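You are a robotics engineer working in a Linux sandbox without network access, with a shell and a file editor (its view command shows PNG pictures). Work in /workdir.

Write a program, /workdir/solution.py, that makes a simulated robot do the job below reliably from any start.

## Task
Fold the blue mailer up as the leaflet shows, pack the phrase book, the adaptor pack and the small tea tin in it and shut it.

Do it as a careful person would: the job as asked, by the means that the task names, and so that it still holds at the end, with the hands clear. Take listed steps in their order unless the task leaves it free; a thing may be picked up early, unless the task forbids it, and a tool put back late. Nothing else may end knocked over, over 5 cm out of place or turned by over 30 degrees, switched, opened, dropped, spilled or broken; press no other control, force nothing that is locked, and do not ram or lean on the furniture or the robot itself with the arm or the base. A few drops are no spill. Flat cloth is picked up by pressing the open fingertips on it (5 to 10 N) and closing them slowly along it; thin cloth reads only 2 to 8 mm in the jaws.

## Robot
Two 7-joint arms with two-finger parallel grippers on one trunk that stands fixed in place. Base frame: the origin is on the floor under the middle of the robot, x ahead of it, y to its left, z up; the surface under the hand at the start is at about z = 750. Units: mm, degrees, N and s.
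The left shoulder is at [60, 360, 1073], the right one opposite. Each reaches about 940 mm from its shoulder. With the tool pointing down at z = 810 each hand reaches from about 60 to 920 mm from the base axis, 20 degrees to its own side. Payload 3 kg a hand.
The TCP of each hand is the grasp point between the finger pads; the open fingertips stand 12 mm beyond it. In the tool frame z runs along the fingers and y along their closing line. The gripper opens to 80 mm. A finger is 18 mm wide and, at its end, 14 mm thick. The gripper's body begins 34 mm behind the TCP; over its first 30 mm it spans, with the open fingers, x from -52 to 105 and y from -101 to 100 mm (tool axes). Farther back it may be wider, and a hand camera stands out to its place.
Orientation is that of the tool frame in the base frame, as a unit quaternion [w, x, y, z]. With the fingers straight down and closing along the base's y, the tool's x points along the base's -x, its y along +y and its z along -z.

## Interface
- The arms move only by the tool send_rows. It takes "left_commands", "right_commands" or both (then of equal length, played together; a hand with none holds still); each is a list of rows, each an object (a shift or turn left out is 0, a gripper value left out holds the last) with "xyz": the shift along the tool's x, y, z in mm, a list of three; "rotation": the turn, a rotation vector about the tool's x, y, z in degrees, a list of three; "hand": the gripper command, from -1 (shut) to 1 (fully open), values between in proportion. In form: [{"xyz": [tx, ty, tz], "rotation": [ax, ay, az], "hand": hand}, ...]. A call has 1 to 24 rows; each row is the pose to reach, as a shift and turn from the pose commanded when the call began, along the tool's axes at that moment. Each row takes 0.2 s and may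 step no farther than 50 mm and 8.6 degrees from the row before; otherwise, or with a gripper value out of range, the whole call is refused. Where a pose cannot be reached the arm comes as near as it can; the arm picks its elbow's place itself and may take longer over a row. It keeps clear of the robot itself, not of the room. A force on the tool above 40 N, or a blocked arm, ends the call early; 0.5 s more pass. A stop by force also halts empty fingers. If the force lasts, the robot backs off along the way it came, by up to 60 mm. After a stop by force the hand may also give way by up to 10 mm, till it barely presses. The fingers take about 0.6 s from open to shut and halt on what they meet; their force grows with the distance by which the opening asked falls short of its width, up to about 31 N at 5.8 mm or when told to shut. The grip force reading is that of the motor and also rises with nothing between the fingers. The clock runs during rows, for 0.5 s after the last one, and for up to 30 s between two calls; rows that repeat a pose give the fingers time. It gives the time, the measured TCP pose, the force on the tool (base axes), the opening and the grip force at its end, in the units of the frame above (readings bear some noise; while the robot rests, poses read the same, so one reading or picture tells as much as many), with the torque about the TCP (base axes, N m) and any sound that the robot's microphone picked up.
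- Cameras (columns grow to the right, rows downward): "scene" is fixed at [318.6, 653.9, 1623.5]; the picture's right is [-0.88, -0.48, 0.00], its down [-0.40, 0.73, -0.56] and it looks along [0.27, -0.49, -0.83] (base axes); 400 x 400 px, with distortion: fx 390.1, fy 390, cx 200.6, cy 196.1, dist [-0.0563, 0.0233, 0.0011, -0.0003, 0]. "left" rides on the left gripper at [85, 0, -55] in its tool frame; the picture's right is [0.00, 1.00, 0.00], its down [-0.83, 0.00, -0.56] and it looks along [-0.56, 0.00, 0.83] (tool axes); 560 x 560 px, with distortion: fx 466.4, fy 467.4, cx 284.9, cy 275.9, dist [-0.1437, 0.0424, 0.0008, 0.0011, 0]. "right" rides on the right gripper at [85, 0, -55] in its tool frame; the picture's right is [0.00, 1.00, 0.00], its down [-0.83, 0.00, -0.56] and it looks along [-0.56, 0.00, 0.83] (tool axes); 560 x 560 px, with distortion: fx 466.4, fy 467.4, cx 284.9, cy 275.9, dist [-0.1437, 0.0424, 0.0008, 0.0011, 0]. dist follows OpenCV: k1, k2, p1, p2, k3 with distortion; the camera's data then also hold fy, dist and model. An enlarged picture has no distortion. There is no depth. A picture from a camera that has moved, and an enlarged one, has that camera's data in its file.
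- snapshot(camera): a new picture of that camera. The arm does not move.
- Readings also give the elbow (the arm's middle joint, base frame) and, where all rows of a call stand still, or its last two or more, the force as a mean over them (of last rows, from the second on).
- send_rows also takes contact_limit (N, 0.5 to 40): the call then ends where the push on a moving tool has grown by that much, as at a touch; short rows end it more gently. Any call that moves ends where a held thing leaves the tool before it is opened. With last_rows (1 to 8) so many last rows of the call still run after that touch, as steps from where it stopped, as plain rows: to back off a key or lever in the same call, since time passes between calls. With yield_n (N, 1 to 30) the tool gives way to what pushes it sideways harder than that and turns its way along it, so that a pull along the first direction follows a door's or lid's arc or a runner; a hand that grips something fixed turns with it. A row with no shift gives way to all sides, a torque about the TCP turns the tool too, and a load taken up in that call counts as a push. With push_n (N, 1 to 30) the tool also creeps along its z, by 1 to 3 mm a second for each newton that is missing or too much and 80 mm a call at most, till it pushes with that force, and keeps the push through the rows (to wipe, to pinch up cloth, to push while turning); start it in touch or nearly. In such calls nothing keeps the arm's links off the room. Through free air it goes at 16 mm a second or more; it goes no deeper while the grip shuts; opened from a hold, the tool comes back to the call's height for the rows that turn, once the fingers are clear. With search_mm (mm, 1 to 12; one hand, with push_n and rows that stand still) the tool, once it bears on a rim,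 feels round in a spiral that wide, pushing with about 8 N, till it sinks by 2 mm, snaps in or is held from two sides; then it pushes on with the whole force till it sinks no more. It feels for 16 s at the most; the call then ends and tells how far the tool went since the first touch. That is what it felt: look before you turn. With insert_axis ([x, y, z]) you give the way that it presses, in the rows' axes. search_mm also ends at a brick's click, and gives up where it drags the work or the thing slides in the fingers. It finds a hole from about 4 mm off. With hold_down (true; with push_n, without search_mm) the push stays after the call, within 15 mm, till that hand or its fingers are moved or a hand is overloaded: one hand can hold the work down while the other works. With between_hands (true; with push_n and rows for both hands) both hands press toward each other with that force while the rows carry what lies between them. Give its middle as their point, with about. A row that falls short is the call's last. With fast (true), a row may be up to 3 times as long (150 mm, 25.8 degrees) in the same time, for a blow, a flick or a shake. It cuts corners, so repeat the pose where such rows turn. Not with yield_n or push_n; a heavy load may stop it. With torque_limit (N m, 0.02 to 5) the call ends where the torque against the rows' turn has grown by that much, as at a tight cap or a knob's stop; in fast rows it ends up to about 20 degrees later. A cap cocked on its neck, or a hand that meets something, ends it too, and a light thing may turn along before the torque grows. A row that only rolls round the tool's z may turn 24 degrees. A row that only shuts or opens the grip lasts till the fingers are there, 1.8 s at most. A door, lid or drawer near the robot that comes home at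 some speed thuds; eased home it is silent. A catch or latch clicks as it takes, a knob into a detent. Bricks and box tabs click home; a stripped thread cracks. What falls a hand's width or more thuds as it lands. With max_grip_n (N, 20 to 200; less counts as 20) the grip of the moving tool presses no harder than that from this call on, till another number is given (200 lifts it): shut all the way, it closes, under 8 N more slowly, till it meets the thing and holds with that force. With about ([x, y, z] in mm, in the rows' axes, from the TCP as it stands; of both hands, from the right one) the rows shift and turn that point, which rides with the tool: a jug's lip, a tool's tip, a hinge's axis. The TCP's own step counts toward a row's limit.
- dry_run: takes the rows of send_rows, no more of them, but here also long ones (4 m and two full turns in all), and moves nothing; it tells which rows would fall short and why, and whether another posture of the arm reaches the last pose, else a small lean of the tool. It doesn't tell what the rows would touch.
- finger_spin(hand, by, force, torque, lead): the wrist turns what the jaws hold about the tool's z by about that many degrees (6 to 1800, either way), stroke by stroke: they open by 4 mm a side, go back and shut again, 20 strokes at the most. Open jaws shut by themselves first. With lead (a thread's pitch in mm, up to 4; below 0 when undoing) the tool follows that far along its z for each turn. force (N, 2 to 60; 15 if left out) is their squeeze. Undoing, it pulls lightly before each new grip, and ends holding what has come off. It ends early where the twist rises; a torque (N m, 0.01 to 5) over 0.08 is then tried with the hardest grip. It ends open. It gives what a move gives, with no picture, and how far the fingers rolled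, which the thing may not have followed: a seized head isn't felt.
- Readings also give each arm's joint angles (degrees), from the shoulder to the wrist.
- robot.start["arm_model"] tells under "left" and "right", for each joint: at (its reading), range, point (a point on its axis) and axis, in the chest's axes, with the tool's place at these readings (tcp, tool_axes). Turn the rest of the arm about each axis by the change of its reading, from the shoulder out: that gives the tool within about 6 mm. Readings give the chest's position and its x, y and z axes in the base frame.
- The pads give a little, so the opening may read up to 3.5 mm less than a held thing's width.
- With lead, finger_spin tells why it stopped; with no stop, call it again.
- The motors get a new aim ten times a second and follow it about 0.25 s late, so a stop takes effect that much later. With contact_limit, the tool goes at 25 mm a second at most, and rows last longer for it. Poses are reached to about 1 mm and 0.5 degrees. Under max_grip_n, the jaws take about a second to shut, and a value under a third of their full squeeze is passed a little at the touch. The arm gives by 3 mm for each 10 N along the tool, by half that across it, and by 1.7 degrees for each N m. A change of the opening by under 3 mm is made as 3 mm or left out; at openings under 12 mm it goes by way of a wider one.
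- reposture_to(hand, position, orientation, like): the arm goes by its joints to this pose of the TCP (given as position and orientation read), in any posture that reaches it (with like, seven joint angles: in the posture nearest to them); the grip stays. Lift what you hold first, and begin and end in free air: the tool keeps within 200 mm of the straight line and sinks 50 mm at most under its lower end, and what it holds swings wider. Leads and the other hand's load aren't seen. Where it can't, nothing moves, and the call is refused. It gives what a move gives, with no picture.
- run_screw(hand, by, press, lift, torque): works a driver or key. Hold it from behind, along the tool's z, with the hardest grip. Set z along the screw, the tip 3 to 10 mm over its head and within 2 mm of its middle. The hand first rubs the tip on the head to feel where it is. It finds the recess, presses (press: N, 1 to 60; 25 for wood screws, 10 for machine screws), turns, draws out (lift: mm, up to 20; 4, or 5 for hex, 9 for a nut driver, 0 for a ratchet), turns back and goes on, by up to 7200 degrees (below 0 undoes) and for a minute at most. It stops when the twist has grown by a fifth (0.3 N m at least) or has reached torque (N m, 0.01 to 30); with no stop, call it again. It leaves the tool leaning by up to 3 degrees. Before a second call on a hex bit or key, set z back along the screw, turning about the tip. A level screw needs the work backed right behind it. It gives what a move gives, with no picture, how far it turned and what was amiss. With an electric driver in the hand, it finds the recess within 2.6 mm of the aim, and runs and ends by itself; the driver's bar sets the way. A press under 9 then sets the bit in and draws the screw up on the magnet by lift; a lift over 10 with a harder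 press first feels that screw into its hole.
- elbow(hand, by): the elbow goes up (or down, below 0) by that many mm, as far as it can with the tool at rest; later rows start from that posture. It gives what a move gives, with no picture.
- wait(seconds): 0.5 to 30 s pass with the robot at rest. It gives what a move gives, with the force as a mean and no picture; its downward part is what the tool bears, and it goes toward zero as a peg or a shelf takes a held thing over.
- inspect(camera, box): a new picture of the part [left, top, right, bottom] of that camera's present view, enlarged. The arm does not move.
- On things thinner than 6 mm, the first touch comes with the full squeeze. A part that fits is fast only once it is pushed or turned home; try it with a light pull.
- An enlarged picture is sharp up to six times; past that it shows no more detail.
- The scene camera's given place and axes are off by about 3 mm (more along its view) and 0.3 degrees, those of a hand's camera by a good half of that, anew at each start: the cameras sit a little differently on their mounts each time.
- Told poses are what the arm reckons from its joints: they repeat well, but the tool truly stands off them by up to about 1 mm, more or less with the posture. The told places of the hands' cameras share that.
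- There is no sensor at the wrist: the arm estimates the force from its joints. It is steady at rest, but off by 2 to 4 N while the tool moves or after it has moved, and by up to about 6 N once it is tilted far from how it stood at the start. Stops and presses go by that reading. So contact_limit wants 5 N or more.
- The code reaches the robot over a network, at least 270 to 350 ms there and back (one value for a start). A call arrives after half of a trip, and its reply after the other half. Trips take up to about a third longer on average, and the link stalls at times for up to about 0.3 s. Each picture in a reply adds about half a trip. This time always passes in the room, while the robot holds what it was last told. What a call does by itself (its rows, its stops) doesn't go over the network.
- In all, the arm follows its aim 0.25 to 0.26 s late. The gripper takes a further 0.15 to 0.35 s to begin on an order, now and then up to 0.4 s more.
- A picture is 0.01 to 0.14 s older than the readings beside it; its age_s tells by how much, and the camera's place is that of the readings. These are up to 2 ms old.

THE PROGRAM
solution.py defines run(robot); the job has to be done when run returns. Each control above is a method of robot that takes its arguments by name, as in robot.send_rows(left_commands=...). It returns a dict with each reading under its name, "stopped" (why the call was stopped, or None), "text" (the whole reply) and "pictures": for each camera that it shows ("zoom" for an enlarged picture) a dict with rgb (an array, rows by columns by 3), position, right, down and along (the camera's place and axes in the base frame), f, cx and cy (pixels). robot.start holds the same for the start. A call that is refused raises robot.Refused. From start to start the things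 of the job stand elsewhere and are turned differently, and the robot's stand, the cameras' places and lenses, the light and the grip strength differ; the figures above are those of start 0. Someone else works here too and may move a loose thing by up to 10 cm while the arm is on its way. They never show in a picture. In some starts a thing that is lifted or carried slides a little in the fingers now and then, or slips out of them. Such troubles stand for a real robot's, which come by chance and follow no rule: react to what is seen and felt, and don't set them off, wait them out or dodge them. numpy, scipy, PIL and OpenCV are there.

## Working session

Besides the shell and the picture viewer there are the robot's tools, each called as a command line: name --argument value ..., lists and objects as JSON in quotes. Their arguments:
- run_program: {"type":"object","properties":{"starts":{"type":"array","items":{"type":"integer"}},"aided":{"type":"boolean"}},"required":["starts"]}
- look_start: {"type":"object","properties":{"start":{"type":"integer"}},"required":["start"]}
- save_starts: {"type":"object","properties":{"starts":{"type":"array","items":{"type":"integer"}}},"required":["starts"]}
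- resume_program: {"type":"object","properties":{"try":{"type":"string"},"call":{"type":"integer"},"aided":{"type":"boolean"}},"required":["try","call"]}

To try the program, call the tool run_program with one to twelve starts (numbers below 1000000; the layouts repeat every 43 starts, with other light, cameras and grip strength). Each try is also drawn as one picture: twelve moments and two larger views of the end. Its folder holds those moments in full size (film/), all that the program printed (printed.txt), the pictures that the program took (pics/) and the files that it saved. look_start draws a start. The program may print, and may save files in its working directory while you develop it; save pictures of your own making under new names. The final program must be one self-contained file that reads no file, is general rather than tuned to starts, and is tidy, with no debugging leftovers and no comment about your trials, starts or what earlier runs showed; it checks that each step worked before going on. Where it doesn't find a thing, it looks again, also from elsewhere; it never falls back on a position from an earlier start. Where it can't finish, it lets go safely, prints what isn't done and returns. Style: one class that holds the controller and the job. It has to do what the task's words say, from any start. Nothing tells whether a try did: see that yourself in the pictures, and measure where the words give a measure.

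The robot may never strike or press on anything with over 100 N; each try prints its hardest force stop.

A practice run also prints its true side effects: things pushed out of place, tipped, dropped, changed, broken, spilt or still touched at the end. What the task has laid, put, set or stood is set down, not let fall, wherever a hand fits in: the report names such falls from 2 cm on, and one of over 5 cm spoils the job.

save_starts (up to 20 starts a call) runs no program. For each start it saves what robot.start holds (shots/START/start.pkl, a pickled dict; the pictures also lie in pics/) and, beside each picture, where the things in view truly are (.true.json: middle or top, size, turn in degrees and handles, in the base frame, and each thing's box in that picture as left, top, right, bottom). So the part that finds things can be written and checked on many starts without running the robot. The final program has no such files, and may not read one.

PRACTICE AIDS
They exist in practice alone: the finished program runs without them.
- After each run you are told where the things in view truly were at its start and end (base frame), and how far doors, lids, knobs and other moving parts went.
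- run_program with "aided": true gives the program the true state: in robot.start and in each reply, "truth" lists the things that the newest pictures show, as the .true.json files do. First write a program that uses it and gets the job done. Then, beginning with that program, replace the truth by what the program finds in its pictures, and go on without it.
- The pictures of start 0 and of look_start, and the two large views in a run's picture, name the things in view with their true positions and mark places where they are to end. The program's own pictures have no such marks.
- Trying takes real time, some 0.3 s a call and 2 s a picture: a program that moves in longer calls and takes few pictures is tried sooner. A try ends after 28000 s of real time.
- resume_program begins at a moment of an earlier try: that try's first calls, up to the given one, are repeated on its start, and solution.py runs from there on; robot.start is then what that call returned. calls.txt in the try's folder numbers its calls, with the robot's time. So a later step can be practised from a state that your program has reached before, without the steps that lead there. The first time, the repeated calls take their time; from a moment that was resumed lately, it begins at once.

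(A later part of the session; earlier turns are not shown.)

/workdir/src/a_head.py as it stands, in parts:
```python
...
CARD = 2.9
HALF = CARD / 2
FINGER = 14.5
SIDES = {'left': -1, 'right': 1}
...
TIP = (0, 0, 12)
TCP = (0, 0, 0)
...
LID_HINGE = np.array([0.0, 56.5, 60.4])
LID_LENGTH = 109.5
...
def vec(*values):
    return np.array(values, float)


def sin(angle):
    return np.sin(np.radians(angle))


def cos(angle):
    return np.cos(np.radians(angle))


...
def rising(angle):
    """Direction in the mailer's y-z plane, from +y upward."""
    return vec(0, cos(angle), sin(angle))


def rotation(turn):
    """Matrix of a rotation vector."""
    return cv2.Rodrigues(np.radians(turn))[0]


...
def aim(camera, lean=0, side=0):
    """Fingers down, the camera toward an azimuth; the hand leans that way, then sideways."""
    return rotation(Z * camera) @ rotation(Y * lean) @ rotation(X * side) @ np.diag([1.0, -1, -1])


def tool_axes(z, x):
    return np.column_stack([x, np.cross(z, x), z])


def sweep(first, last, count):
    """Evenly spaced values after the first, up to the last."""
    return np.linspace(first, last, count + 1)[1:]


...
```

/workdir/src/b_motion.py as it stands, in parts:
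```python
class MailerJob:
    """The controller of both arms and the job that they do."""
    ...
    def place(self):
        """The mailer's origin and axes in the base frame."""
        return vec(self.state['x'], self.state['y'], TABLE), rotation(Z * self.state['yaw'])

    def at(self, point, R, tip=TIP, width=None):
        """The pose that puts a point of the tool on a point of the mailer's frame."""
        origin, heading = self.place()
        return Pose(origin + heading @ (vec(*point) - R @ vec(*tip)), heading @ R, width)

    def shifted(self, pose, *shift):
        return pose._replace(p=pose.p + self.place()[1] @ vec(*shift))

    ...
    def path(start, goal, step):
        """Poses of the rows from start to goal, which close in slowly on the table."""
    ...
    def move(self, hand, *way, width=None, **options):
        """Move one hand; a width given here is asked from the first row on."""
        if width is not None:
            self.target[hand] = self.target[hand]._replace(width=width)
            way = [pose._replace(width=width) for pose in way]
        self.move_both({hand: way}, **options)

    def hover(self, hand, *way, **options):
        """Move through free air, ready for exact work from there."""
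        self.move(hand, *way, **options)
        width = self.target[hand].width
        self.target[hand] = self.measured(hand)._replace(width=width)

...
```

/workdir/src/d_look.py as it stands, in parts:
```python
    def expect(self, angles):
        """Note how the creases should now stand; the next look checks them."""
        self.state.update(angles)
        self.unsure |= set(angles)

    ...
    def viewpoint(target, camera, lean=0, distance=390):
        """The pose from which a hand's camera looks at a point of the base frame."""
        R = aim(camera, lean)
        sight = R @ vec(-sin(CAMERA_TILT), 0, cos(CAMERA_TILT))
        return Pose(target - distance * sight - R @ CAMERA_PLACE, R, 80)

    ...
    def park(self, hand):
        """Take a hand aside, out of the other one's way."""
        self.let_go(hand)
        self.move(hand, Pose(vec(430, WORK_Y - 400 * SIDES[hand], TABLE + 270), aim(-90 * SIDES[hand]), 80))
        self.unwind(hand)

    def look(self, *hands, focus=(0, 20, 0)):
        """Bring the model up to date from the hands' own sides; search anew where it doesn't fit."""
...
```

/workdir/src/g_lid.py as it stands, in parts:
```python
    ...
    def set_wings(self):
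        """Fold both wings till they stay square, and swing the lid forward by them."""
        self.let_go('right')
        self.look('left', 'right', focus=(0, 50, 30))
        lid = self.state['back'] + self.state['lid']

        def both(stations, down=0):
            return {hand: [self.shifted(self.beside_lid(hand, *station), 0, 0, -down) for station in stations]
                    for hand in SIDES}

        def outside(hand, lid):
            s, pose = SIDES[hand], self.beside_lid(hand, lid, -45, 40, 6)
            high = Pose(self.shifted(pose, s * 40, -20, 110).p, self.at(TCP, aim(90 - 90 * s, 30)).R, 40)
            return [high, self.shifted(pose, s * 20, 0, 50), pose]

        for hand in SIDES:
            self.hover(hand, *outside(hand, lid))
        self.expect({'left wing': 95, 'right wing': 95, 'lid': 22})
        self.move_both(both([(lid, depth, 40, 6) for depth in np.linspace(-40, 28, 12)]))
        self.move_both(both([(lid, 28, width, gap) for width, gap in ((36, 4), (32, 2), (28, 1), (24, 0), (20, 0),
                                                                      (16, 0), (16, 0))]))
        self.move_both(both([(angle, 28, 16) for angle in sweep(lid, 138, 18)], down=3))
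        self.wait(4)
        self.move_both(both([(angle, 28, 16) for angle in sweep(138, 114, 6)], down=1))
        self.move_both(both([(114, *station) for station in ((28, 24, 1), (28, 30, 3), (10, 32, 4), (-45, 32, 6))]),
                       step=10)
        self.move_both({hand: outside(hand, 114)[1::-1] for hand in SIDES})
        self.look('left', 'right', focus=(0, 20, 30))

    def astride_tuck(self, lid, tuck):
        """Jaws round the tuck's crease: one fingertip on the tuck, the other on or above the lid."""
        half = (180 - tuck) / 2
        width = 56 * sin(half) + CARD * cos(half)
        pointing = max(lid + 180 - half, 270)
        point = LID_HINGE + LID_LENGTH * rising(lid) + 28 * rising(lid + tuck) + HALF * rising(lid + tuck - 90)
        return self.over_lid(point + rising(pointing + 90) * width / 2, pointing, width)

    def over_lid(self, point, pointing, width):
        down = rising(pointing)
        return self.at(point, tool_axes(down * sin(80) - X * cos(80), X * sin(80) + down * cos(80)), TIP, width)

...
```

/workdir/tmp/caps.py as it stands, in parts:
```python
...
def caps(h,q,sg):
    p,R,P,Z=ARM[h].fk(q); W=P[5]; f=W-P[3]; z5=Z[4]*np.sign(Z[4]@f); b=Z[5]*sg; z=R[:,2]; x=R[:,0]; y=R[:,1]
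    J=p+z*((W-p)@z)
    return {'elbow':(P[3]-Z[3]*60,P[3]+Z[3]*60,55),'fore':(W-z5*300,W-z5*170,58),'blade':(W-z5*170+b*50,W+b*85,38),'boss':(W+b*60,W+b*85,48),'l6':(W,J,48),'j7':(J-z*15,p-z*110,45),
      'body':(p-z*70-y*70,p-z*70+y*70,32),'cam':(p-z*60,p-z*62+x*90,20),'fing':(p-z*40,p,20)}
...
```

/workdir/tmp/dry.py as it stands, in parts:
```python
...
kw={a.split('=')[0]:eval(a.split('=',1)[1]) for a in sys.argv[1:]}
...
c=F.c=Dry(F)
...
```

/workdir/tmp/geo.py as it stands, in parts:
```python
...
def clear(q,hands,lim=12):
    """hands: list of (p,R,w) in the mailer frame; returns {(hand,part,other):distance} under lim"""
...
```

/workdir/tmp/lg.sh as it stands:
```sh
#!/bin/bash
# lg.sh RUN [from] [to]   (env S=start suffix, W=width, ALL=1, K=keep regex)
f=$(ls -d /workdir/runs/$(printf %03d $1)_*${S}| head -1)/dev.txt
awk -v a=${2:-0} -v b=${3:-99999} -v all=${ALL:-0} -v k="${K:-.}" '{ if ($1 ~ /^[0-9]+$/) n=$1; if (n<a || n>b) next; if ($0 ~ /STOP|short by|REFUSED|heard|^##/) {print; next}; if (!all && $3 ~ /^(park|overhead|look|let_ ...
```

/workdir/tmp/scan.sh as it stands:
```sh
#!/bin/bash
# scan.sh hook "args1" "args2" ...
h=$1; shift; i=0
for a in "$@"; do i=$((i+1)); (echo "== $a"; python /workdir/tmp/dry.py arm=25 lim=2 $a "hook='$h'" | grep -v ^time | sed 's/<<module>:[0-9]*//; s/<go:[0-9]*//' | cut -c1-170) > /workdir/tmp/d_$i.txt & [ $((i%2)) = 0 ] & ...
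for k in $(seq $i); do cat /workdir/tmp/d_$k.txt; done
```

```bash
cd /workdir && export OMP_NUM_THREADS=1 && cat > tmp/srch.py <<'E'
import sys,glob,pickle,itertools; sys.path.insert(0,'/workdir/tmp')
import numpy as np, geo, caps
G={}; exec(''.join(open(f).read() for f in sorted(glob.glob('/workdir/src/[a-y]_*.py'))),G); globals().update(G)
A=caps.ARM; c=MailerJob.__new__(MailerJob)
def track(h,q,a,b):
    for p in c.path(a,b,40): q,e=A[h].ik(p.p,p.R,q,it=25)
    lim=A[h].lim; return q,e,np.degrees(np.minimum(q-lim[:,0],lim[:,1]-q)).min()
def home(h):
    p=c.viewpoint(c.at((0,20,30),np.eye(3),TCP).p,-90*SIDES[h],10,410)
    return p,A[h].ik(p.p,p.R,np.radians([22,-21,-29,144,0,56,-96] if h=='left' else [41,14,1,130,0,36,35]),it=200)[0]
def over(point,pointing,width,out,xw):
    down=rising(pointing); return c.at(point+xw*X,tool_axes(down*cos(out)-X*sin(out),X*cos(out)+down*sin(out)),TIP,width)
def astride(lid,tuck,P0,out,xw):
    half=(180-tuck)/2; width=56*sin(half)+CARD*cos(half); pointing=max(lid+180-half,P0)
    point=LID_HINGE+LID_LENGTH*rising(lid)+28*rising(lid+tuck)+HALF*rising(lid+tuck-90)
    return over(point+rising(pointing+90)*width/2,pointing,width,out,xw)
def back(az,lean,roll,w,xb,zb,gap=0):
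    R=rotation(X*-lean)@rotation(Y*-roll)@aim(az)
    pts=[vec(a*8,b*(w/2+e),11) for a in(1,-1) for b in(1,-1) for e in (0,FINGER)]
    k=min(pts,key=lambda p:(R@p)[1]+.01*(R@p)[2]); return c.at((xb,58+gap,zb),R,k,w)
base=dict(fw=90,bw=90,llw=93,rlw=93,**{h+k:90 for h in 'lr' for k in('fe','be','ow','wt','iw')})
ST=[(107,72),(125,80),(140,122),(165,122)]
def loc(p): o,M=c.place(); return (M.T@(p.p-o),M.T@p.R,p.width)
RW={}
for Xw in(465,545):
    c.state=dict(x=Xw,y=210,yaw=-88)
    for W in itertools.product((280,295),(15,30),(10,-20,-45)):
        p,q=home('right'); L=[]
        for s in ST:
            n=astride(*s,*W); q,e,m=track('right',q,p,n); p=n; L.append((q,e,m,loc(n)))
        RW[Xw,W]=L
        if sys.argv[1]=='0': print(Xw,W,'%.0f %.0f'%(max(l[1] for l in L),min(l[2] for l in L)),end='; ')
print()
res=[]
for B in list(itertools.product((60,90,120,150,180,210,240,270),(5,20,35),(15,30,45),(0,60),(-30,-60),(40,)))[int(sys.argv[1])::2]:
    c.state=dict(x=465,y=210,yaw=-88); b=loc(back(*B))
    d=geo.clear({**base,'l':17,'tf':72},[b],20); box=min([v for k,v in d.items() if not(k[1][:3] in('tip','mid') and k[2]!='table')]+[20])
    if box<4: continue
    Q={}
    for Xw in(465,545):
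        c.state=dict(x=Xw,y=210,yaw=-88); p,q=home('left'); n=back(*B)
        for t in (c.shifted(n,-60,60,110),n): q,e,m=track('left',q,p,t); p=t
        Q[Xw]=q,e,m
    if max(v[1] for v in Q.values())>2 or min(v[2] for v in Q.values())<4: continue
    for W in itertools.product((280,295),(15,30),(10,-20,-45)):
        if abs(W[2]-B[4])>42: continue
        g=min(caps.gap(Q[Xw][0],l[0]) for Xw in Q for l in RW[Xw,W])
        res.append((round(g[0]),g[1:],B,W,round(box),round(min(v[2] for v in Q.values()))))
for r in sorted(res,key=lambda r:-min(r[0],60)+abs(r[2][4]-r[3][2])*.5)[:22]: print(*r)
E
(python tmp/srch.py 0 > tmp/d_0.txt & python tmp/srch.py 1 > tmp/d_1.txt; wait); cat tmp/d_0.txt tmp/d_1.txt
```

```text
465 (280, 15, 10) 0 22; 465 (280, 15, -20) 0 27; 465 (280, 15, -45) 0 31; 465 (280, 30, 10) 19 0; 465 (280, 30, -20) 0 1; 465 (280, 30, -45) 0 5; 465 (295, 15, 10) 0 23; 465 (295, 15, -20) 0 29; 465 (295, 15, -45) 0 34; 465 (295, 30, 10) 10 0; 465 (295, 30, -20) 0 3; 465 (295, 30, -45) 0 7; 545 (280, 15, 10) 0 22; 545 (280, 15, -20) 0 26; 545 (280, 15, -45) 0 30; 545 (280, 30, 10) 0 0; 545 (280, 30, -20) 0 4; 545 (280, 30, -45) 0 8; 545 (295, 15, 10) 0 22; 545 (295, 15, -20) 0 27; 545 (295, 15, -45) 0 31; 545 (295, 30, 10) 0 1; 545 (295, 30, -20) 0 5; 545 (295, 30, -45) 0 9; 
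21 ('boss', 'body') (60, 35, 15, 0, -30, 40) (295, 30, 10) 8 5
2 ('boss', 'body') (60, 35, 15, 0, -30, 40) (295, 30, -20) 8 5
11 ('boss', 'body') (60, 35, 15, 0, -30, 40) (295, 15, 10) 8 5
-4 ('blade', 'body') (90, 35, 15, 60, -30, 40) (295, 15, -20) 12 24
-5 ('blade', 'body') (60, 35, 15, 0, -30, 40) (295, 15, -20) 8 5
-5 ('blade', 'body') (90, 35, 15, 60, -30, 40) (295, 30, -20) 12 24
-3 ('l6', 'body') (90, 35, 15, 60, -30, 40) (295, 30, -45) 12 24
8 ('boss', 'body') (60, 35, 15, 0, -30, 40) (280, 30, 10) 8 5
8 ('blade', 'body') (90, 35, 15, 0, -30, 40) (295, 30, 10) 9 22
-7 ('blade', 'body') (90, 35, 15, 0, -30, 40) (295, 30, -20) 9 22
-8 ('boss', 'body') (60, 35, 15, 0, -30, 40) (295, 30, -45) 8 5
-8 ('blade', 'body') (90, 35, 15, 0, -30, 40) (295, 15, -45) 9 22
-9 ('blade', 'body') (90, 35, 15, 0, -30, 40) (295, 30, -45) 9 22
-13 ('blade', 'body') (90, 35, 15, 0, -30, 40) (295, 15, -20) 9 22
-14 ('boss', 'body') (60, 35, 15, 0, -30, 40) (280, 30, -20) 8 5
0 ('blade', 'body') (90, 35, 15, 60, -30, 40) (295, 30, 10) 12 24
-13 ('fore', 'l6') (90, 35, 15, 60, -30, 40) (295, 15, -45) 12 24
-17 ('blade', 'body') (60, 35, 15, 0, -30, 40) (295, 15, -45) 8 5
-20 ('boss', 'body') (90, 35, 15, 0, -30, 40) (280, 30, -20) 9 22
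-5 ('blade', 'body') (90, 35, 15, 0, -30, 40) (295, 15, 10) 9 22
-21 ('boss', 'body') (90, 35, 15, 60, -30, 40) (280, 30, -20) 12 24
-7 ('blade', 'body') (90, 35, 15, 60, -30, 40) (295, 15, 10) 12 24

66 ('blade', 'body') (90, 35, 45, 60, -60, 40) (295, 30, -45) 5 6
58 ('boss', 'body') (90, 35, 45, 60, -60, 40) (280, 30, -45) 5 6
49 ('blade', 'body') (90, 35, 45, 60, -60, 40) (295, 15, -45) 5 6
62 ('fore', 'l6') (90, 35, 45, 60, -60, 40) (280, 15, -20) 5 6
73 ('body', 'body') (90, 35, 45, 60, -60, 40) (280, 30, -20) 5 6
68 ('blade', 'body') (90, 35, 45, 60, -60, 40) (295, 15, -20) 5 6
84 ('fing', 'fing') (90, 35, 45, 60, -60, 40) (295, 30, -20) 5 6
51 ('blade', 'body') (90, 35, 30, 0, -60, 40) (295, 30, -20) 7 11
38 ('fore', 'l6') (90, 35, 45, 60, -60, 40) (280, 15, -45) 5 6
31 ('blade', 'body') (90, 35, 30, 0, -60, 40) (295, 30, -45) 7 11
41 ('blade', 'body') (90, 35, 30, 60, -60, 40) (295, 30, -20) 9 14
26 ('blade', 'body') (90, 35, 30, 60, -60, 40) (295, 30, -45) 9 14
38 ('boss', 'body') (90, 35, 30, 0, -60, 40) (280, 30, -20) 7 11
34 ('blade', 'body') (90, 35, 30, 0, -60, 40) (295, 15, -20) 7 11
20 ('boss', 'body') (90, 35, 30, 0, -60, 40) (280, 30, -45) 7 11
17 ('blade', 'body') (90, 35, 30, 0, -60, 40) (295, 15, -45) 7 11
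28 ('boss', 'body') (90, 35, 30, 60, -60, 40) (280, 30, -20) 9 14
14 ('boss', 'body') (90, 35, 30, 60, -60, 40) (280, 30, -45) 9 14
14 ('blade', 'body') (90, 35, 30, 60, -60, 40) (295, 15, -45) 9 14
26 ('blade', 'body') (90, 35, 30, 60, -60, 40) (295, 15, -20) 9 14
23 ('boss', 'body') (90, 35, 30, 0, -60, 40) (280, 15, -20) 7 11
21 ('boss', 'body') (60, 35, 15, 0, -60, 40) (295, 30, -20) 10 6
```

```bash
cd /workdir && export OMP_NUM_THREADS=1 && python - <<'E'
s=open('src/g_lid.py').read()
i=s.index("    def astride_tuck")
s=s[:i]+'''    def over_lid(self, point, pointing, width, finger):
        """Jaws from above, with the front (1) or the rear (-1) fingertip on a point of the lid or the tuck."""
        down = rising(pointing)
        R = tool_axes(down * cos(18) - X * sin(18), X * cos(18) + down * sin(18))
        return self.at(point - 40 * X + finger * rising(pointing + 90) * width / 2, R, TIP, width)

    def on_tuck(self, lid, tuck):
        """Jaws round the tuck's crease: one fingertip on the tuck, the other on or above the lid."""
        half = (180 - tuck) / 2
        point = LID_HINGE + LID_LENGTH * rising(lid) + 28 * rising(lid + tuck) + HALF * rising(lid + tuck - 90)
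        return self.over_lid(point, max(lid + 180 - half, 290), 56 * sin(half) + CARD * cos(half), 1)

    def on_lid(self, lid, width, half):
        point = LID_HINGE + (LID_LENGTH - 28) * rising(lid) + HALF * rising(lid - 90)
        return self.over_lid(point, lid + 180 - half, width, -1)

    def shut(self):
        """Steer the tuck in behind the front wall and press the lid home; the left hand backs the box."""
        def backstop(gap, *shift):
            R = rotation(X * -35) @ rotation(Y * -38) @ aim(90)
            return self.shifted(self.at((-58, 58 + gap, 40), R, (-8, -30 - FINGER, 11), 60), *shift)

        lid, tuck = self.state['back'] + self.state['lid'], self.state['tuck']
        self.park('right')
        self.hover('left', backstop(50, -60, 0, 110), backstop(12, 0, 0, 0))
        self.holding['left'] = 'behind'
        self.move('left', backstop(0.5, 0, 0, 0), step=3)
        first = self.on_tuck(lid, tuck) if lid < 158 else self.on_lid(min(lid, 165) - 5, 42, 66)
        self.hover('right', self.shifted(first, 90, -40, 50), self.shifted(first, 4, -5, 12))
        self.expect({'lid': 90, 'tuck': 88})
        self.move('right', first, step=4)
        if lid < 158:
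            stations = np.array([(lid, tuck), (np.clip(lid, 136, 150), 88), (np.clip(lid, 140, 150), 122), (165, 122)])
            for a, b in zip(stations, stations[1:]):
                self.move('right', *(self.on_tuck(*angles) for angles in sweep(a, b, 10)))
            self.move('right', *(self.on_lid(165, *jaws) for jaws in sweep((30, 29), (42, 66), 7)))
        self.move('right', *(self.on_lid(angle, 42, min(angle - 100, 78)) for angle in sweep(165, 187, 8)))
        self.move('right', self.shifted(self.target['right'], 30, -20, 70))
        self.park('right')
        self.holding['left'] = None
        self.move('left', backstop(12, 0, 0, 0), backstop(50, -60, 0, 110))
        self.look('left', 'right')

'''
s=s.replace("""((36, 4), (32, 2), (28, 1), (24, 0), (20, 0),
                                                                      (16, 0), (16, 0))""","""((36, 4), (32, 2), (28, 1), (23, 0), (19, 0),
                                                                      (15, 0), (15, 0))""").replace("28, 16) for","28, 15) for")
open('src/g_lid.py','w').write(s)
E
cat > tmp/hk_close.py <<'E'
def go():
    c.work_x=kw.get('X',465); c.locked={'left','right'}; c.packed=set(G['GIFTS'])
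    c.state.update(x=c.work_x,y=kw.get('Y',210),yaw=kw.get('yaw',-90),front=89,back=90,lid=kw.get('lid',-29),tuck=72,**{f'{h} {p}':90 for h in c.locked for p in G['SIDE_PARTS']},**{'left wing':64,'right wing':64})
    c.look('left','right')
    if c.state['lid']<0: c.set_wings()
    c.state.update({'left wing':94,'right wing':94,'lid':kw.get('lid',17)}); c.look('left','right')
    c.shut()
c.run=go
E
tmp/scan.sh tmp/hk_close.py "X=465 lid=17" "X=545 lid=17" "X=545 yaw=-82 lid=55" "X=465 yaw=-97 lid=75" "X=545" "X=570"
```

```text
== X=465 lid=17
== X=545 lid=17
== X=545 yaw=-82 lid=55
== X=465 yaw=-97 lid=75
== X=545
set_wings:1104 lJ7:4@17
== X=570
```

```bash
cd /workdir && python tmp/mk.py from=88:407
```

```text
resume 088_start27 call 407 shut the lid
```

resume_program --try "088_start27" --call 407 --aided true

```text
start 27: the program ran to its end; ended at 980 s after 38 calls; force stops 1, the hardest at 48 N; side effects: none; picture: runs/089_start27/film.png
truly, at the start (base frame, mm): blue mailer middle [538.0, -7.0, 751.0], turned -91.0 degrees; phrase book middle [520.0, -345.0, 762.0], turned 121.0 degrees; blue mailer inside top [542.0, -7.0, 753.0], turned -91.0 degrees; adaptor pack middle [604.0, -299.0, 763.0], turned 114.0 degrees; small tea tin middle [676.0, -260.0, 762.0], turned 118.0 degrees; gift tray middle [589.0, -308.0, 754.0], turned 118.0 degrees; blue mailer right inner wall middle [533.0, -194.0, 751.0], turned to 0.0 degrees (shut 90.0, open 0.0); blue mailer left outer wall middle [541.0, 115.0, 751.0], turned to -0.0 degrees (shut 90.0, open 0.0); blue mailer right wall top middle [534.0, -162.0, 751.0], turned to 0.0 degrees (shut 90.0, open 0.0); blue mailer left back ear middle [625.0, 105.0, 751.0], turned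 to 0.0 degrees (shut 90.0, open 0.0); blue mailer left wall top middle [541.0, 147.0, 751.0], turned to 0.0 degrees (shut 90.0, open 0.0); blue mailer left inner wall middle [542.0, 179.0, 751.0], turned to 0.0 degrees (shut 90.0, open 0.0); blue mailer right front ear middle [451.0, -120.0, 751.0], turned to -0.0 degrees (shut 90.0, open 0.0); blue mailer left front ear middle [456.0, 110.0, 751.0], turned to -0.0 degrees (shut 90.0, open 0.0); blue mailer right outer wall middle [535.0, -130.0, 751.0], turned to -0.0 degrees (shut 90.0, open 0.0); blue mailer back wall middle [623.0, -10.0, 751.0], turned to -0.0 degrees (shut 90.0, open 0.0)
truly, at the end (base frame, mm): blue mailer middle [448.0, 203.0, 751.0], turned -81.0 degrees; gift tray middle [589.0, -308.0, 754.0], turned 118.0 degrees; blue mailer right wall top middle [461.0, 114.0, 810.0], turned to 87.6 degrees (shut 90.0, open 0.0); blue mailer left wall top middle [434.0, 292.0, 810.0], turned to 87.4 degrees (shut 90.0, open 0.0); blue mailer right outer wall middle [462.0, 111.0, 781.0], turned to 89.5 degrees (shut 90.0, open 0.0); blue mailer right inner wall middle [461.0, 118.0, 781.0], turned to 91.7 degrees (shut 90.0, open 0.0); blue mailer right lid wing middle [460.0, 123.0, 786.0], turned to 92.5 degrees (shut 90.0, open 0.0); blue mailer left outer wall middle [433.0, 296.0, 781.0], turned to 89.5 degrees (shut 90.0, open 0.0); blue mailer left inner wall middle [434.0, 289.0, 781.0], turned to 91.8 degrees (shut 90.0, open 0.0); blue mailer left lid wing middle [436.0, 284.0, 786.0], turned to 91.7 degrees (shut 90.0, open 0.0); blue mailer lid middle [448.0, 203.0, 807.0], turned to 91.5 degrees (shut 90.0, open 0.0)
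truly, parts that move: blue mailer right inner wall turns from 90 (shut) to 0 (open) degrees: 0 at the start, 0 to 91.7 on the way, 91.7 at the end; blue mailer left outer wall turns from 90 (shut) to 0 (open) degrees: -0 at the start, -0 to 89.5 on the way, 89.5 at the end; blue mailer right wall top turns from 90 (shut) to 0 (open) degrees: 0 at the start, 0 to 87.6 on the way, 87.6 at the end; blue mailer left back ear turns from 90 (shut) to 0 (open) degrees: 0 at the start, 0 to 0 on the way, 0 at the end; blue mailer left wall top turns from 90 (shut) to 0 (open) degrees: 0 at the start, 0 to 87.5 on the way, 87.4 at the end; blue mailer left inner wall turns from 90 (shut) to 0 (open) degrees: 0 at the start, 0 to 91.8 on the way, 91.8 at the end; blue mailer right front ear turns from 90 (shut) to 0 (open) degrees: -0 at the start, -0 to 89.5 on the way, 89.5 at the end; blue mailer left front ear turns from 90 (shut) to 0 (open) degrees: -0 at the start, -0 to 89.5 on the way, 89.5 at the end
shut the lid: stopped in row 8 (right hand): the force on the tool passed its limit at 48 N (the readings are from after the stop); the commanded pose is now the measured one
The mailer is folded, packed and shut.
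calls 445 time 979.9
```

```bash
cd /workdir && ALL=1 W=200 tmp/lg.sh 89 | head -60
```

```text
## shut the lid after call 407 22,-21,-29,144,0,56,-95 22,2,18,123,9,49,-56
408 900s park:542<shut:1135 R6 e-1,-1,-1 F-1,1,0 w80.0 g0 | 2,2,0,0,0 fw=90 bw=91 l=17 tf=71 llw=92 rlw=93
409 904s shut:1136 L14 e0,0,0 F0,0,0 w59.8 g0 | 2,2,0,0,0 bw=91 l=17 tf=71 llw=92 rlw=93
410 905s shut:1138 L4 e0,0,1 F-2,1,0 w59.8 g0 | 1,1,0,0,0 bw=91 l=17 tf=71 llw=92 rlw=93
411 908s shut:1140 R12 e1,2,1 F0,0,0 w47.2 g0 | 1,1,0,0,0 bw=91 l=17 tf=71 llw=92 rlw=93
412 910s shut:1142 R4 e0,1,-1 F0,-1,1 w47.2 g0 | -1,0,0,0,0 bw=91 l=16 tf=84 llw=92 rlw=93
413 914s shut:1146 R10 e0,1,-1 F-2,-2,4 w41.4 g0 | -1,0,0,-1,0 fw=90 bw=91 l=45 tf=94 llw=92 rlw=93
414 916s shut:1146 R10 e0,0,0 F-2,-3,4 w28.4 g3 | 0,1,0,0,0 fw=90 bw=91 l=50 tf=126 llw=92 rlw=93
415 920s shut:1146 R10 e1,1,4 F3,-2,14 w29.8 g0 | 1,3,0,1,0 fw=90 bw=91 l=71 tf=125 llw=92 rlw=93
416 922s shut:1147 R7 e0,1,1 F0,-1,1 w41.6 g4 | -1,-11,0,2,0 fw=89 bw=91 l=72 tf=109 llw=92 rlw=92
417 924s shut:1148 R8 e-2,0,24 F-2,-1,2 w40.2 g0 | -2,-7,0,1,0 fw=90 bw=90 l=82 tf=96 llw=92 rlw=92 STOP row 8 (right hand): the force on the tool passed its limit at 48 N
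418 926s let_go:627<back_off:1282 L1 e1,0,0 F-1,1,0 w59.8 g0 | -1,-6,0,1,0 fw=90 bw=90 l=83 tf=96 llw=92 rlw=92
419 927s let_go:630<back_off:1282 L4 e0,0,0 F0,0,-1 w59.8 g0 | -1,-6,0,1,0 fw=90 bw=90 l=83 tf=96 llw=92 rlw=92
420 929s back_off:1284 L3 e0,0,0 F-1,0,0 w59.8 g0 | -1,-6,0,1,0 fw=90 bw=90 l=83 tf=96 llw=92 rlw=92
421 932s park:542<back_off:1285 L11 e0,1,0 F-1,-1,0 w78.0 g0 | -2,-6,0,1,0 fw=90 bw=90 l=83 tf=96 llw=92 rlw=92
422 934s unwind:292<park:543 elbow 8,-18,-41,141,-14,53,-113 > -10,-15,-23,142,-7,52,-119 | -2,-6,0,1,0 fw=90 bw=90 l=83 tf=96 llw=92 rlw=92
423 935s let_go:627<back_off:1282 R1 e0,0,0 F0,-1,0 w40.0 g0 | -2,-6,0,1,0 fw=90 bw=90 l=83 tf=96 llw=92 rlw=92
424 936s let_go:630<back_off:1282 R4 e-1,0,-1 F-2,0,-1 w40.2 g0 | -2,-6,0,1,0 fw=90 l=83 tf=96 llw=92 rlw=92
425 938s back_off:1284 R2 e0,0,0 F-2,0,-2 w40.2 g0 | -2,-6,0,1,0 fw=90 l=83 tf=96 llw=92 rlw=92
426 941s park:542<back_off:1285 R11 e0,-1,0 F-2,1,0 w80.0 g0 | -2,-6,0,1,0 llw=92 rlw=92
427 944s look:549<look_again:1309 L6 e0,0,0 F1,-1,1 w78.0 g0 R6 e0,0,-1 F0,2,1 w80.0 g0 | -2,-6,0,1,0 llw=92 rlw=92
 FIT 429 lr share 0.84 -1.1,-1.5,0.1 l=82/83 tf=110/96 llw=110/92 rlw=108/92
## shut the lid after call 429 1,-17,-9,147,9,51,-103 14,4,27,126,7,44,-54
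430 948s park:542<shut:1135 R6 e0,1,-1 F-2,1,1 w80.0 g0 | 1,2,0,0,0 fw=90 bw=90 l=83 tf=96 llw=92 rlw=92
431 952s shut:1136 L14 e1,1,0 F0,1,2 w59.0 g0 | 1,2,0,0,0 fw=90 bw=90 l=83 tf=96 llw=92 rlw=92
432 954s shut:1138 L5 e0,0,1 F-1,1,0 w59.0 g0 | 2,0,0,0,0 fw=90 bw=90 l=83 tf=96 llw=92 rlw=92
433 958s shut:1140 R12 e0,0,0 F0,-1,1 w42.0 g0 | 2,0,0,0,0 fw=90 bw=90 l=83 tf=96 llw=92 rlw=92
434 960s shut:1142 R4 e0,0,0 F-1,-1,0 w42.0 g0 | 2,0,0,0,0 fw=90 bw=90 l=83 tf=96 llw=92 rlw=92
435 962s shut:1148 R8 e0,-1,7 F3,-2,14 w42.2 g1 | 1,1,0,0,0 fw=90 bw=91 l=92 tf=88 llw=92 rlw=92
436 964s shut:1149 R2 e-1,0,0 F-1,1,0 w42.0 g0 | 4,-1,0,1,0 fw=90 bw=91 l=92 tf=88 llw=92 rlw=92
437 967s park:542<shut:1150 R11 e0,-1,-1 F-1,1,-1 w80.0 g0 | 4,-1,0,1,0 fw=90 bw=91 l=92 tf=88 llw=92 rlw=92
438 969s shut:1152 L5 e0,0,0 F0,1,-2 w59.0 g0 | 4,-1,0,1,0 fw=90 bw=91 l=92 tf=88 llw=92 rlw=92
439 972s look:549<shut:1153 L10 e0,1,0 F0,0,0 w78.0 g0 R10 e0,1,-2 F-1,0,-1 w80.0 g0 | 4,-1,0,1,0 fw=90 bw=91 l=92 tf=88 llw=92 rlw=92
 FIT 441 lr share 0.89 -2.3,-1.3,-0.3 l=122/92 tf=95/88 lwt=90/87 llw=110/92 rlw=109/92
442 974s back_off:1284 L1 e1,-1,0 F0,1,1 w78.0 g0 | 2,1,0,0,0 fw=90 bw=91 l=92 tf=88 llw=92 rlw=92
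443 977s park:542<back_off:1285 L6 e1,-1,0 F0,0,0 w78.0 g0 | 2,1,0,0,0 fw=90 bw=91 l=92 tf=88 llw=92 rlw=92
444 978s back_off:1284 R1 e0,0,0 F0,0,-1 w80.0 g0 | 2,1,0,0,0 fw=90 bw=91 l=92 tf=88 llw=92 rlw=92
445 980s park:542<back_off:1285 R6 e0,-1,-1 F-1,0,0 w80.0 g0 | 2,1,0,0,0 l=92 llw=92 rlw=92
```

```bash
cd /workdir && export OMP_NUM_THREADS=1 && python - <<'E'
s=open('src/g_lid.py').read()
s=s.replace('''    def on_lid(self, lid, width, half):
        point = LID_HINGE + (LID_LENGTH - 28) * rising(lid) + HALF * rising(lid - 90)
        return self.over_lid(point, lid + 180 - half, width, -1)
''','''    def on_lid(self, lid, pointing=275, width=54):
        point = LID_HINGE + (LID_LENGTH - 28) * rising(lid) + HALF * rising(lid - 90)
        return self.over_lid(point, pointing, width, -1)
''')
s=s.replace("if lid < 158 else self.on_lid(min(lid, 165) - 5, 42, 66)","if lid < 158 else self.on_lid(158)")
s=s.replace("(np.clip(lid, 140, 150), 122), (165, 122)])","(np.clip(lid, 140, 150), 120), (158, 120)])")
s=s.replace("self.on_lid(165, *jaws) for jaws in sweep((30, 29), (42, 66), 7)","self.on_lid(158, *jaws) for jaws in sweep((308, 30), (275, 54), 7)")
s=s.replace("*(self.on_lid(angle, 42, min(angle - 100, 78)) for angle in sweep(165, 187, 8))","*map(self.on_lid, sweep(158, 185, 12))")
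s=s.replace("self.shifted(self.target['right'], 30, -20, 70))","self.on_lid(178), self.shifted(self.on_lid(178), 10, 0, 70))")
open('src/g_lid.py','w').write(s)
E
tmp/scan.sh tmp/hk_close.py "X=465 lid=17" "X=570 lid=17" ; python tmp/mk.py from=88:407
```

```text
== X=465 lid=17
== X=570 lid=17
resume 088_start27 call 407 shut the lid
```

resume_program --try "088_start27" --call 407 --aided true

```text
start 27: the program ran to its end; ended at 948 s after 22 calls; force stops 0; side effects: none; picture: runs/090_start27/film.png
truly, at the start (base frame, mm): blue mailer middle [538.0, -7.0, 751.0], turned -91.0 degrees; phrase book middle [520.0, -345.0, 762.0], turned 121.0 degrees; blue mailer inside top [542.0, -7.0, 753.0], turned -91.0 degrees; adaptor pack middle [604.0, -299.0, 763.0], turned 114.0 degrees; small tea tin middle [676.0, -260.0, 762.0], turned 118.0 degrees; gift tray middle [589.0, -308.0, 754.0], turned 118.0 degrees; blue mailer right inner wall middle [533.0, -194.0, 751.0], turned to 0.0 degrees (shut 90.0, open 0.0); blue mailer left outer wall middle [541.0, 115.0, 751.0], turned to -0.0 degrees (shut 90.0, open 0.0); blue mailer right wall top middle [534.0, -162.0, 751.0], turned to 0.0 degrees (shut 90.0, open 0.0); blue mailer left back ear middle [625.0, 105.0, 751.0], turned to 0.0 degrees (shut 90.0, open 0.0); blue mailer left wall top middle [541.0, 147.0, 751.0], turned to 0.0 degrees (shut 90.0, open 0.0); blue mailer left inner wall middle [542.0, 179.0, 751.0], turned to 0.0 degrees (shut 90.0, open 0.0); blue mailer right front ear middle [451.0, -120.0, 751.0], turned to -0.0 degrees (shut 90.0, open 0.0); blue mailer left front ear middle [456.0, 110.0, 751.0], turned to -0.0 degrees (shut 90.0, open 0.0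); blue mailer right outer wall middle [535.0, -130.0, 751.0], turned to -0.0 degrees (shut 90.0, open 0.0); blue mailer back wall middle [623.0, -10.0, 751.0], turned to -0.0 degrees (shut 90.0, open 0.0)
truly, at the end (base frame, mm): blue mailer middle [454.0, 207.0, 751.0], turned -82.0 degrees; gift tray middle [589.0, -308.0, 754.0], turned 118.0 degrees; blue mailer right wall top middle [467.0, 117.0, 810.0], turned to 87.6 degrees (shut 90.0, open 0.0); blue mailer left wall top middle [440.0, 296.0, 810.0], turned to 87.5 degrees (shut 90.0, open 0.0); blue mailer right outer wall middle [467.0, 114.0, 781.0], turned to 89.5 degrees (shut 90.0, open 0.0); blue mailer left outer wall middle [440.0, 299.0, 781.0], turned to 89.5 degrees (shut 90.0, open 0.0); blue mailer right inner wall middle [466.0, 121.0, 781.0], turned to 91.7 degrees (shut 90.0, open 0.0); blue mailer right lid wing middle [466.0, 127.0, 786.0], turned to 92.5 degrees (shut 90.0, open 0.0); blue mailer left inner wall middle [441.0, 292.0, 781.0], turned to 91.8 degrees (shut 90.0, open 0.0); blue mailer left lid wing middle [442.0, 287.0, 786.0], turned to 91.8 degrees (shut 90.0, open 0.0)
truly, parts that move: blue mailer right inner wall turns from 90 (shut) to 0 (open) degrees: 0 at the start, 0 to 91.7 on the way, 91.7 at the end; blue mailer left outer wall turns from 90 (shut) to 0 (open) degrees: -0 at the start, -0 to 89.5 on the way, 89.5 at the end; blue mailer right wall top turns from 90 (shut) to 0 (open) degrees: 0 at the start, 0 to 87.6 on the way, 87.6 at the end; blue mailer left back ear turns from 90 (shut) to 0 (open) degrees: 0 at the start, 0 to 0 on the way, 0 at the end; blue mailer left wall top turns from 90 (shut) to 0 (open) degrees: 0 at the start, 0 to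 87.5 on the way, 87.5 at the end; blue mailer left inner wall turns from 90 (shut) to 0 (open) degrees: 0 at the start, 0 to 91.8 on the way, 91.8 at the end; blue mailer right front ear turns from 90 (shut) to 0 (open) degrees: -0 at the start, -0 to 89.5 on the way, 89.5 at the end; blue mailer left front ear turns from 90 (shut) to 0 (open) degrees: -0 at the start, -0 to 89.5 on the way, 89.5 at the end
The mailer is folded, packed and shut.
calls 429 time 947.5
```

```bash
cd /workdir && W=200 tmp/lg.sh 90 | head -60
```

```text
## shut the lid after call 407 22,-21,-29,144,0,56,-95 22,2,18,123,9,49,-56
409 904s shut:1136 L14 e0,1,0 F0,0,0 w59.8 g0 | 2,2,0,0,0 fw=90 bw=91 l=17 tf=71 llw=92 rlw=93
410 905s shut:1138 L5 e0,-1,0 F-1,0,-1 w59.8 g0 | 1,1,0,0,0 fw=90 bw=91 l=17 tf=71 llw=92 rlw=93
411 909s shut:1140 R12 e1,3,0 F-1,0,0 w47.2 g0 | 1,1,0,0,0 fw=90 bw=91 l=17 tf=71 llw=92 rlw=93
412 912s shut:1142 R4 e0,0,-1 F1,0,1 w47.2 g0 | -1,0,0,0,0 fw=90 bw=91 l=17 tf=82 llw=92 rlw=93
413 915s shut:1146 R10 e0,-1,0 F-2,0,1 w41.2 g0 | -1,0,0,0,0 fw=90 bw=91 l=45 tf=92 llw=92 rlw=93
414 919s shut:1146 R10 e0,-1,1 F-1,-4,6 w29.8 g3 | 0,1,0,0,0 fw=90 bw=91 l=49 tf=121 llw=92 rlw=93
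415 922s shut:1146 R10 e0,-1,0 F0,0,3 w29.8 g2 | 0,2,0,0,0 fw=90 bw=91 l=68 tf=122 llw=92 rlw=93
416 924s shut:1147 R7 e0,-1,0 F-2,0,0 w54.4 g0 | -2,-2,0,1,0 fw=90 bw=91 l=67 tf=104 llw=92 rlw=92
417 927s shut:1148 R12 e0,0,5 F0,0,12 w54.4 g0 | -3,-2,0,1,0 fw=89 bw=91 l=91 tf=88 llw=92 rlw=92
418 928s shut:1149 R3 e0,0,-1 F-1,0,-1 w54.4 g0 | -3,-2,0,1,0 fw=89 bw=91 l=91 tf=88 llw=92 rlw=92
421 935s shut:1152 L5 e0,-1,1 F1,1,0 w59.8 g0 | -3,-2,0,1,0 fw=89 bw=91 l=91 tf=88 llw=92 rlw=92
 FIT 425 lr share 0.92 -1.6,-1.7,0.4 l=121/91 tf=95/88 llw=96/92 rlw=95/92
```

```bash
cd /workdir && python tmp/mk.py && python - <<'E'
import json,glob
for s in range(30):
    T=json.load(open(glob.glob(f'shots/{s}/pics/*scene*.true.json')[0])); T=T if isinstance(T,list) else T.get('things',T)
    d={t['name']:t for t in T}
    print(s,*[(n.split()[-1],[int(v) for v in d[n]['centre'][:2]],int(d[n]['yaw'])) for n in('blue mailer','gift tray') if n in d],end=' | ' if s%2==0 else '\n')
E
```

```text
0 ('mailer', [520, 200], -53) ('tray', [520, -258], -176) | 1 ('mailer', [365, 106], -79) ('tray', [524, -219], -62)
2 ('mailer', [560, 148], -39) ('tray', [514, -193], -107) | 3 ('mailer', [530, 103], -24)
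4 ('mailer', [571, 254], -128) | 5 ('mailer', [385, 141], -94) ('tray', [599, -236], -16)
6 ('mailer', [654, 105], -45) | 7 ('mailer', [548, 37], -94) ('tray', [724, -261], 72)
8 ('mailer', [566, 33], -47) | 9 ('mailer', [545, 54], -33) ('tray', [620, -290], 14)
10 ('mailer', [569, 49], -118) | 11 ('mailer', [445, 70], -114) ('tray', [579, -291], 111)
12 ('mailer', [433, 8], -74) ('tray', [531, -263], 115) | 13 ('mailer', [545, 197], -113) ('tray', [630, -216], -137)
14 ('mailer', [523, 108], -104) | 15 ('mailer', [526, 52], -105) ('tray', [560, -332], -29)
16 ('mailer', [471, 97], -70) | 17 ('mailer', [466, 78], -118) ('tray', [526, -271], -113)
18 ('mailer', [481, 73], 8) ('tray', [473, -245], 156) | 19 ('mailer', [539, 175], -90) ('tray', [686, -212], 157)
20 ('mailer', [605, 35], -94) | 21 ('mailer', [513, 224], -90)
22 ('mailer', [477, 178], -99) ('tray', [647, -258], 126) | 23 ('mailer', [563, 147], -130) ('tray', [584, -214], -113)
24 ('mailer', [499, 140], -80) ('tray', [574, -240], 40) | 25 ('mailer', [461, 116], 27) ('tray', [514, -265], 56)
26 ('mailer', [393, 110], -45) ('tray', [455, -278], -109) | 27 ('mailer', [538, -7], -91) ('tray', [589, -308], 118)
28 ('mailer', [576, 127], -60) | 29 ('mailer', [554, 68], -111) ('tray', [590, -289], 15)
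```

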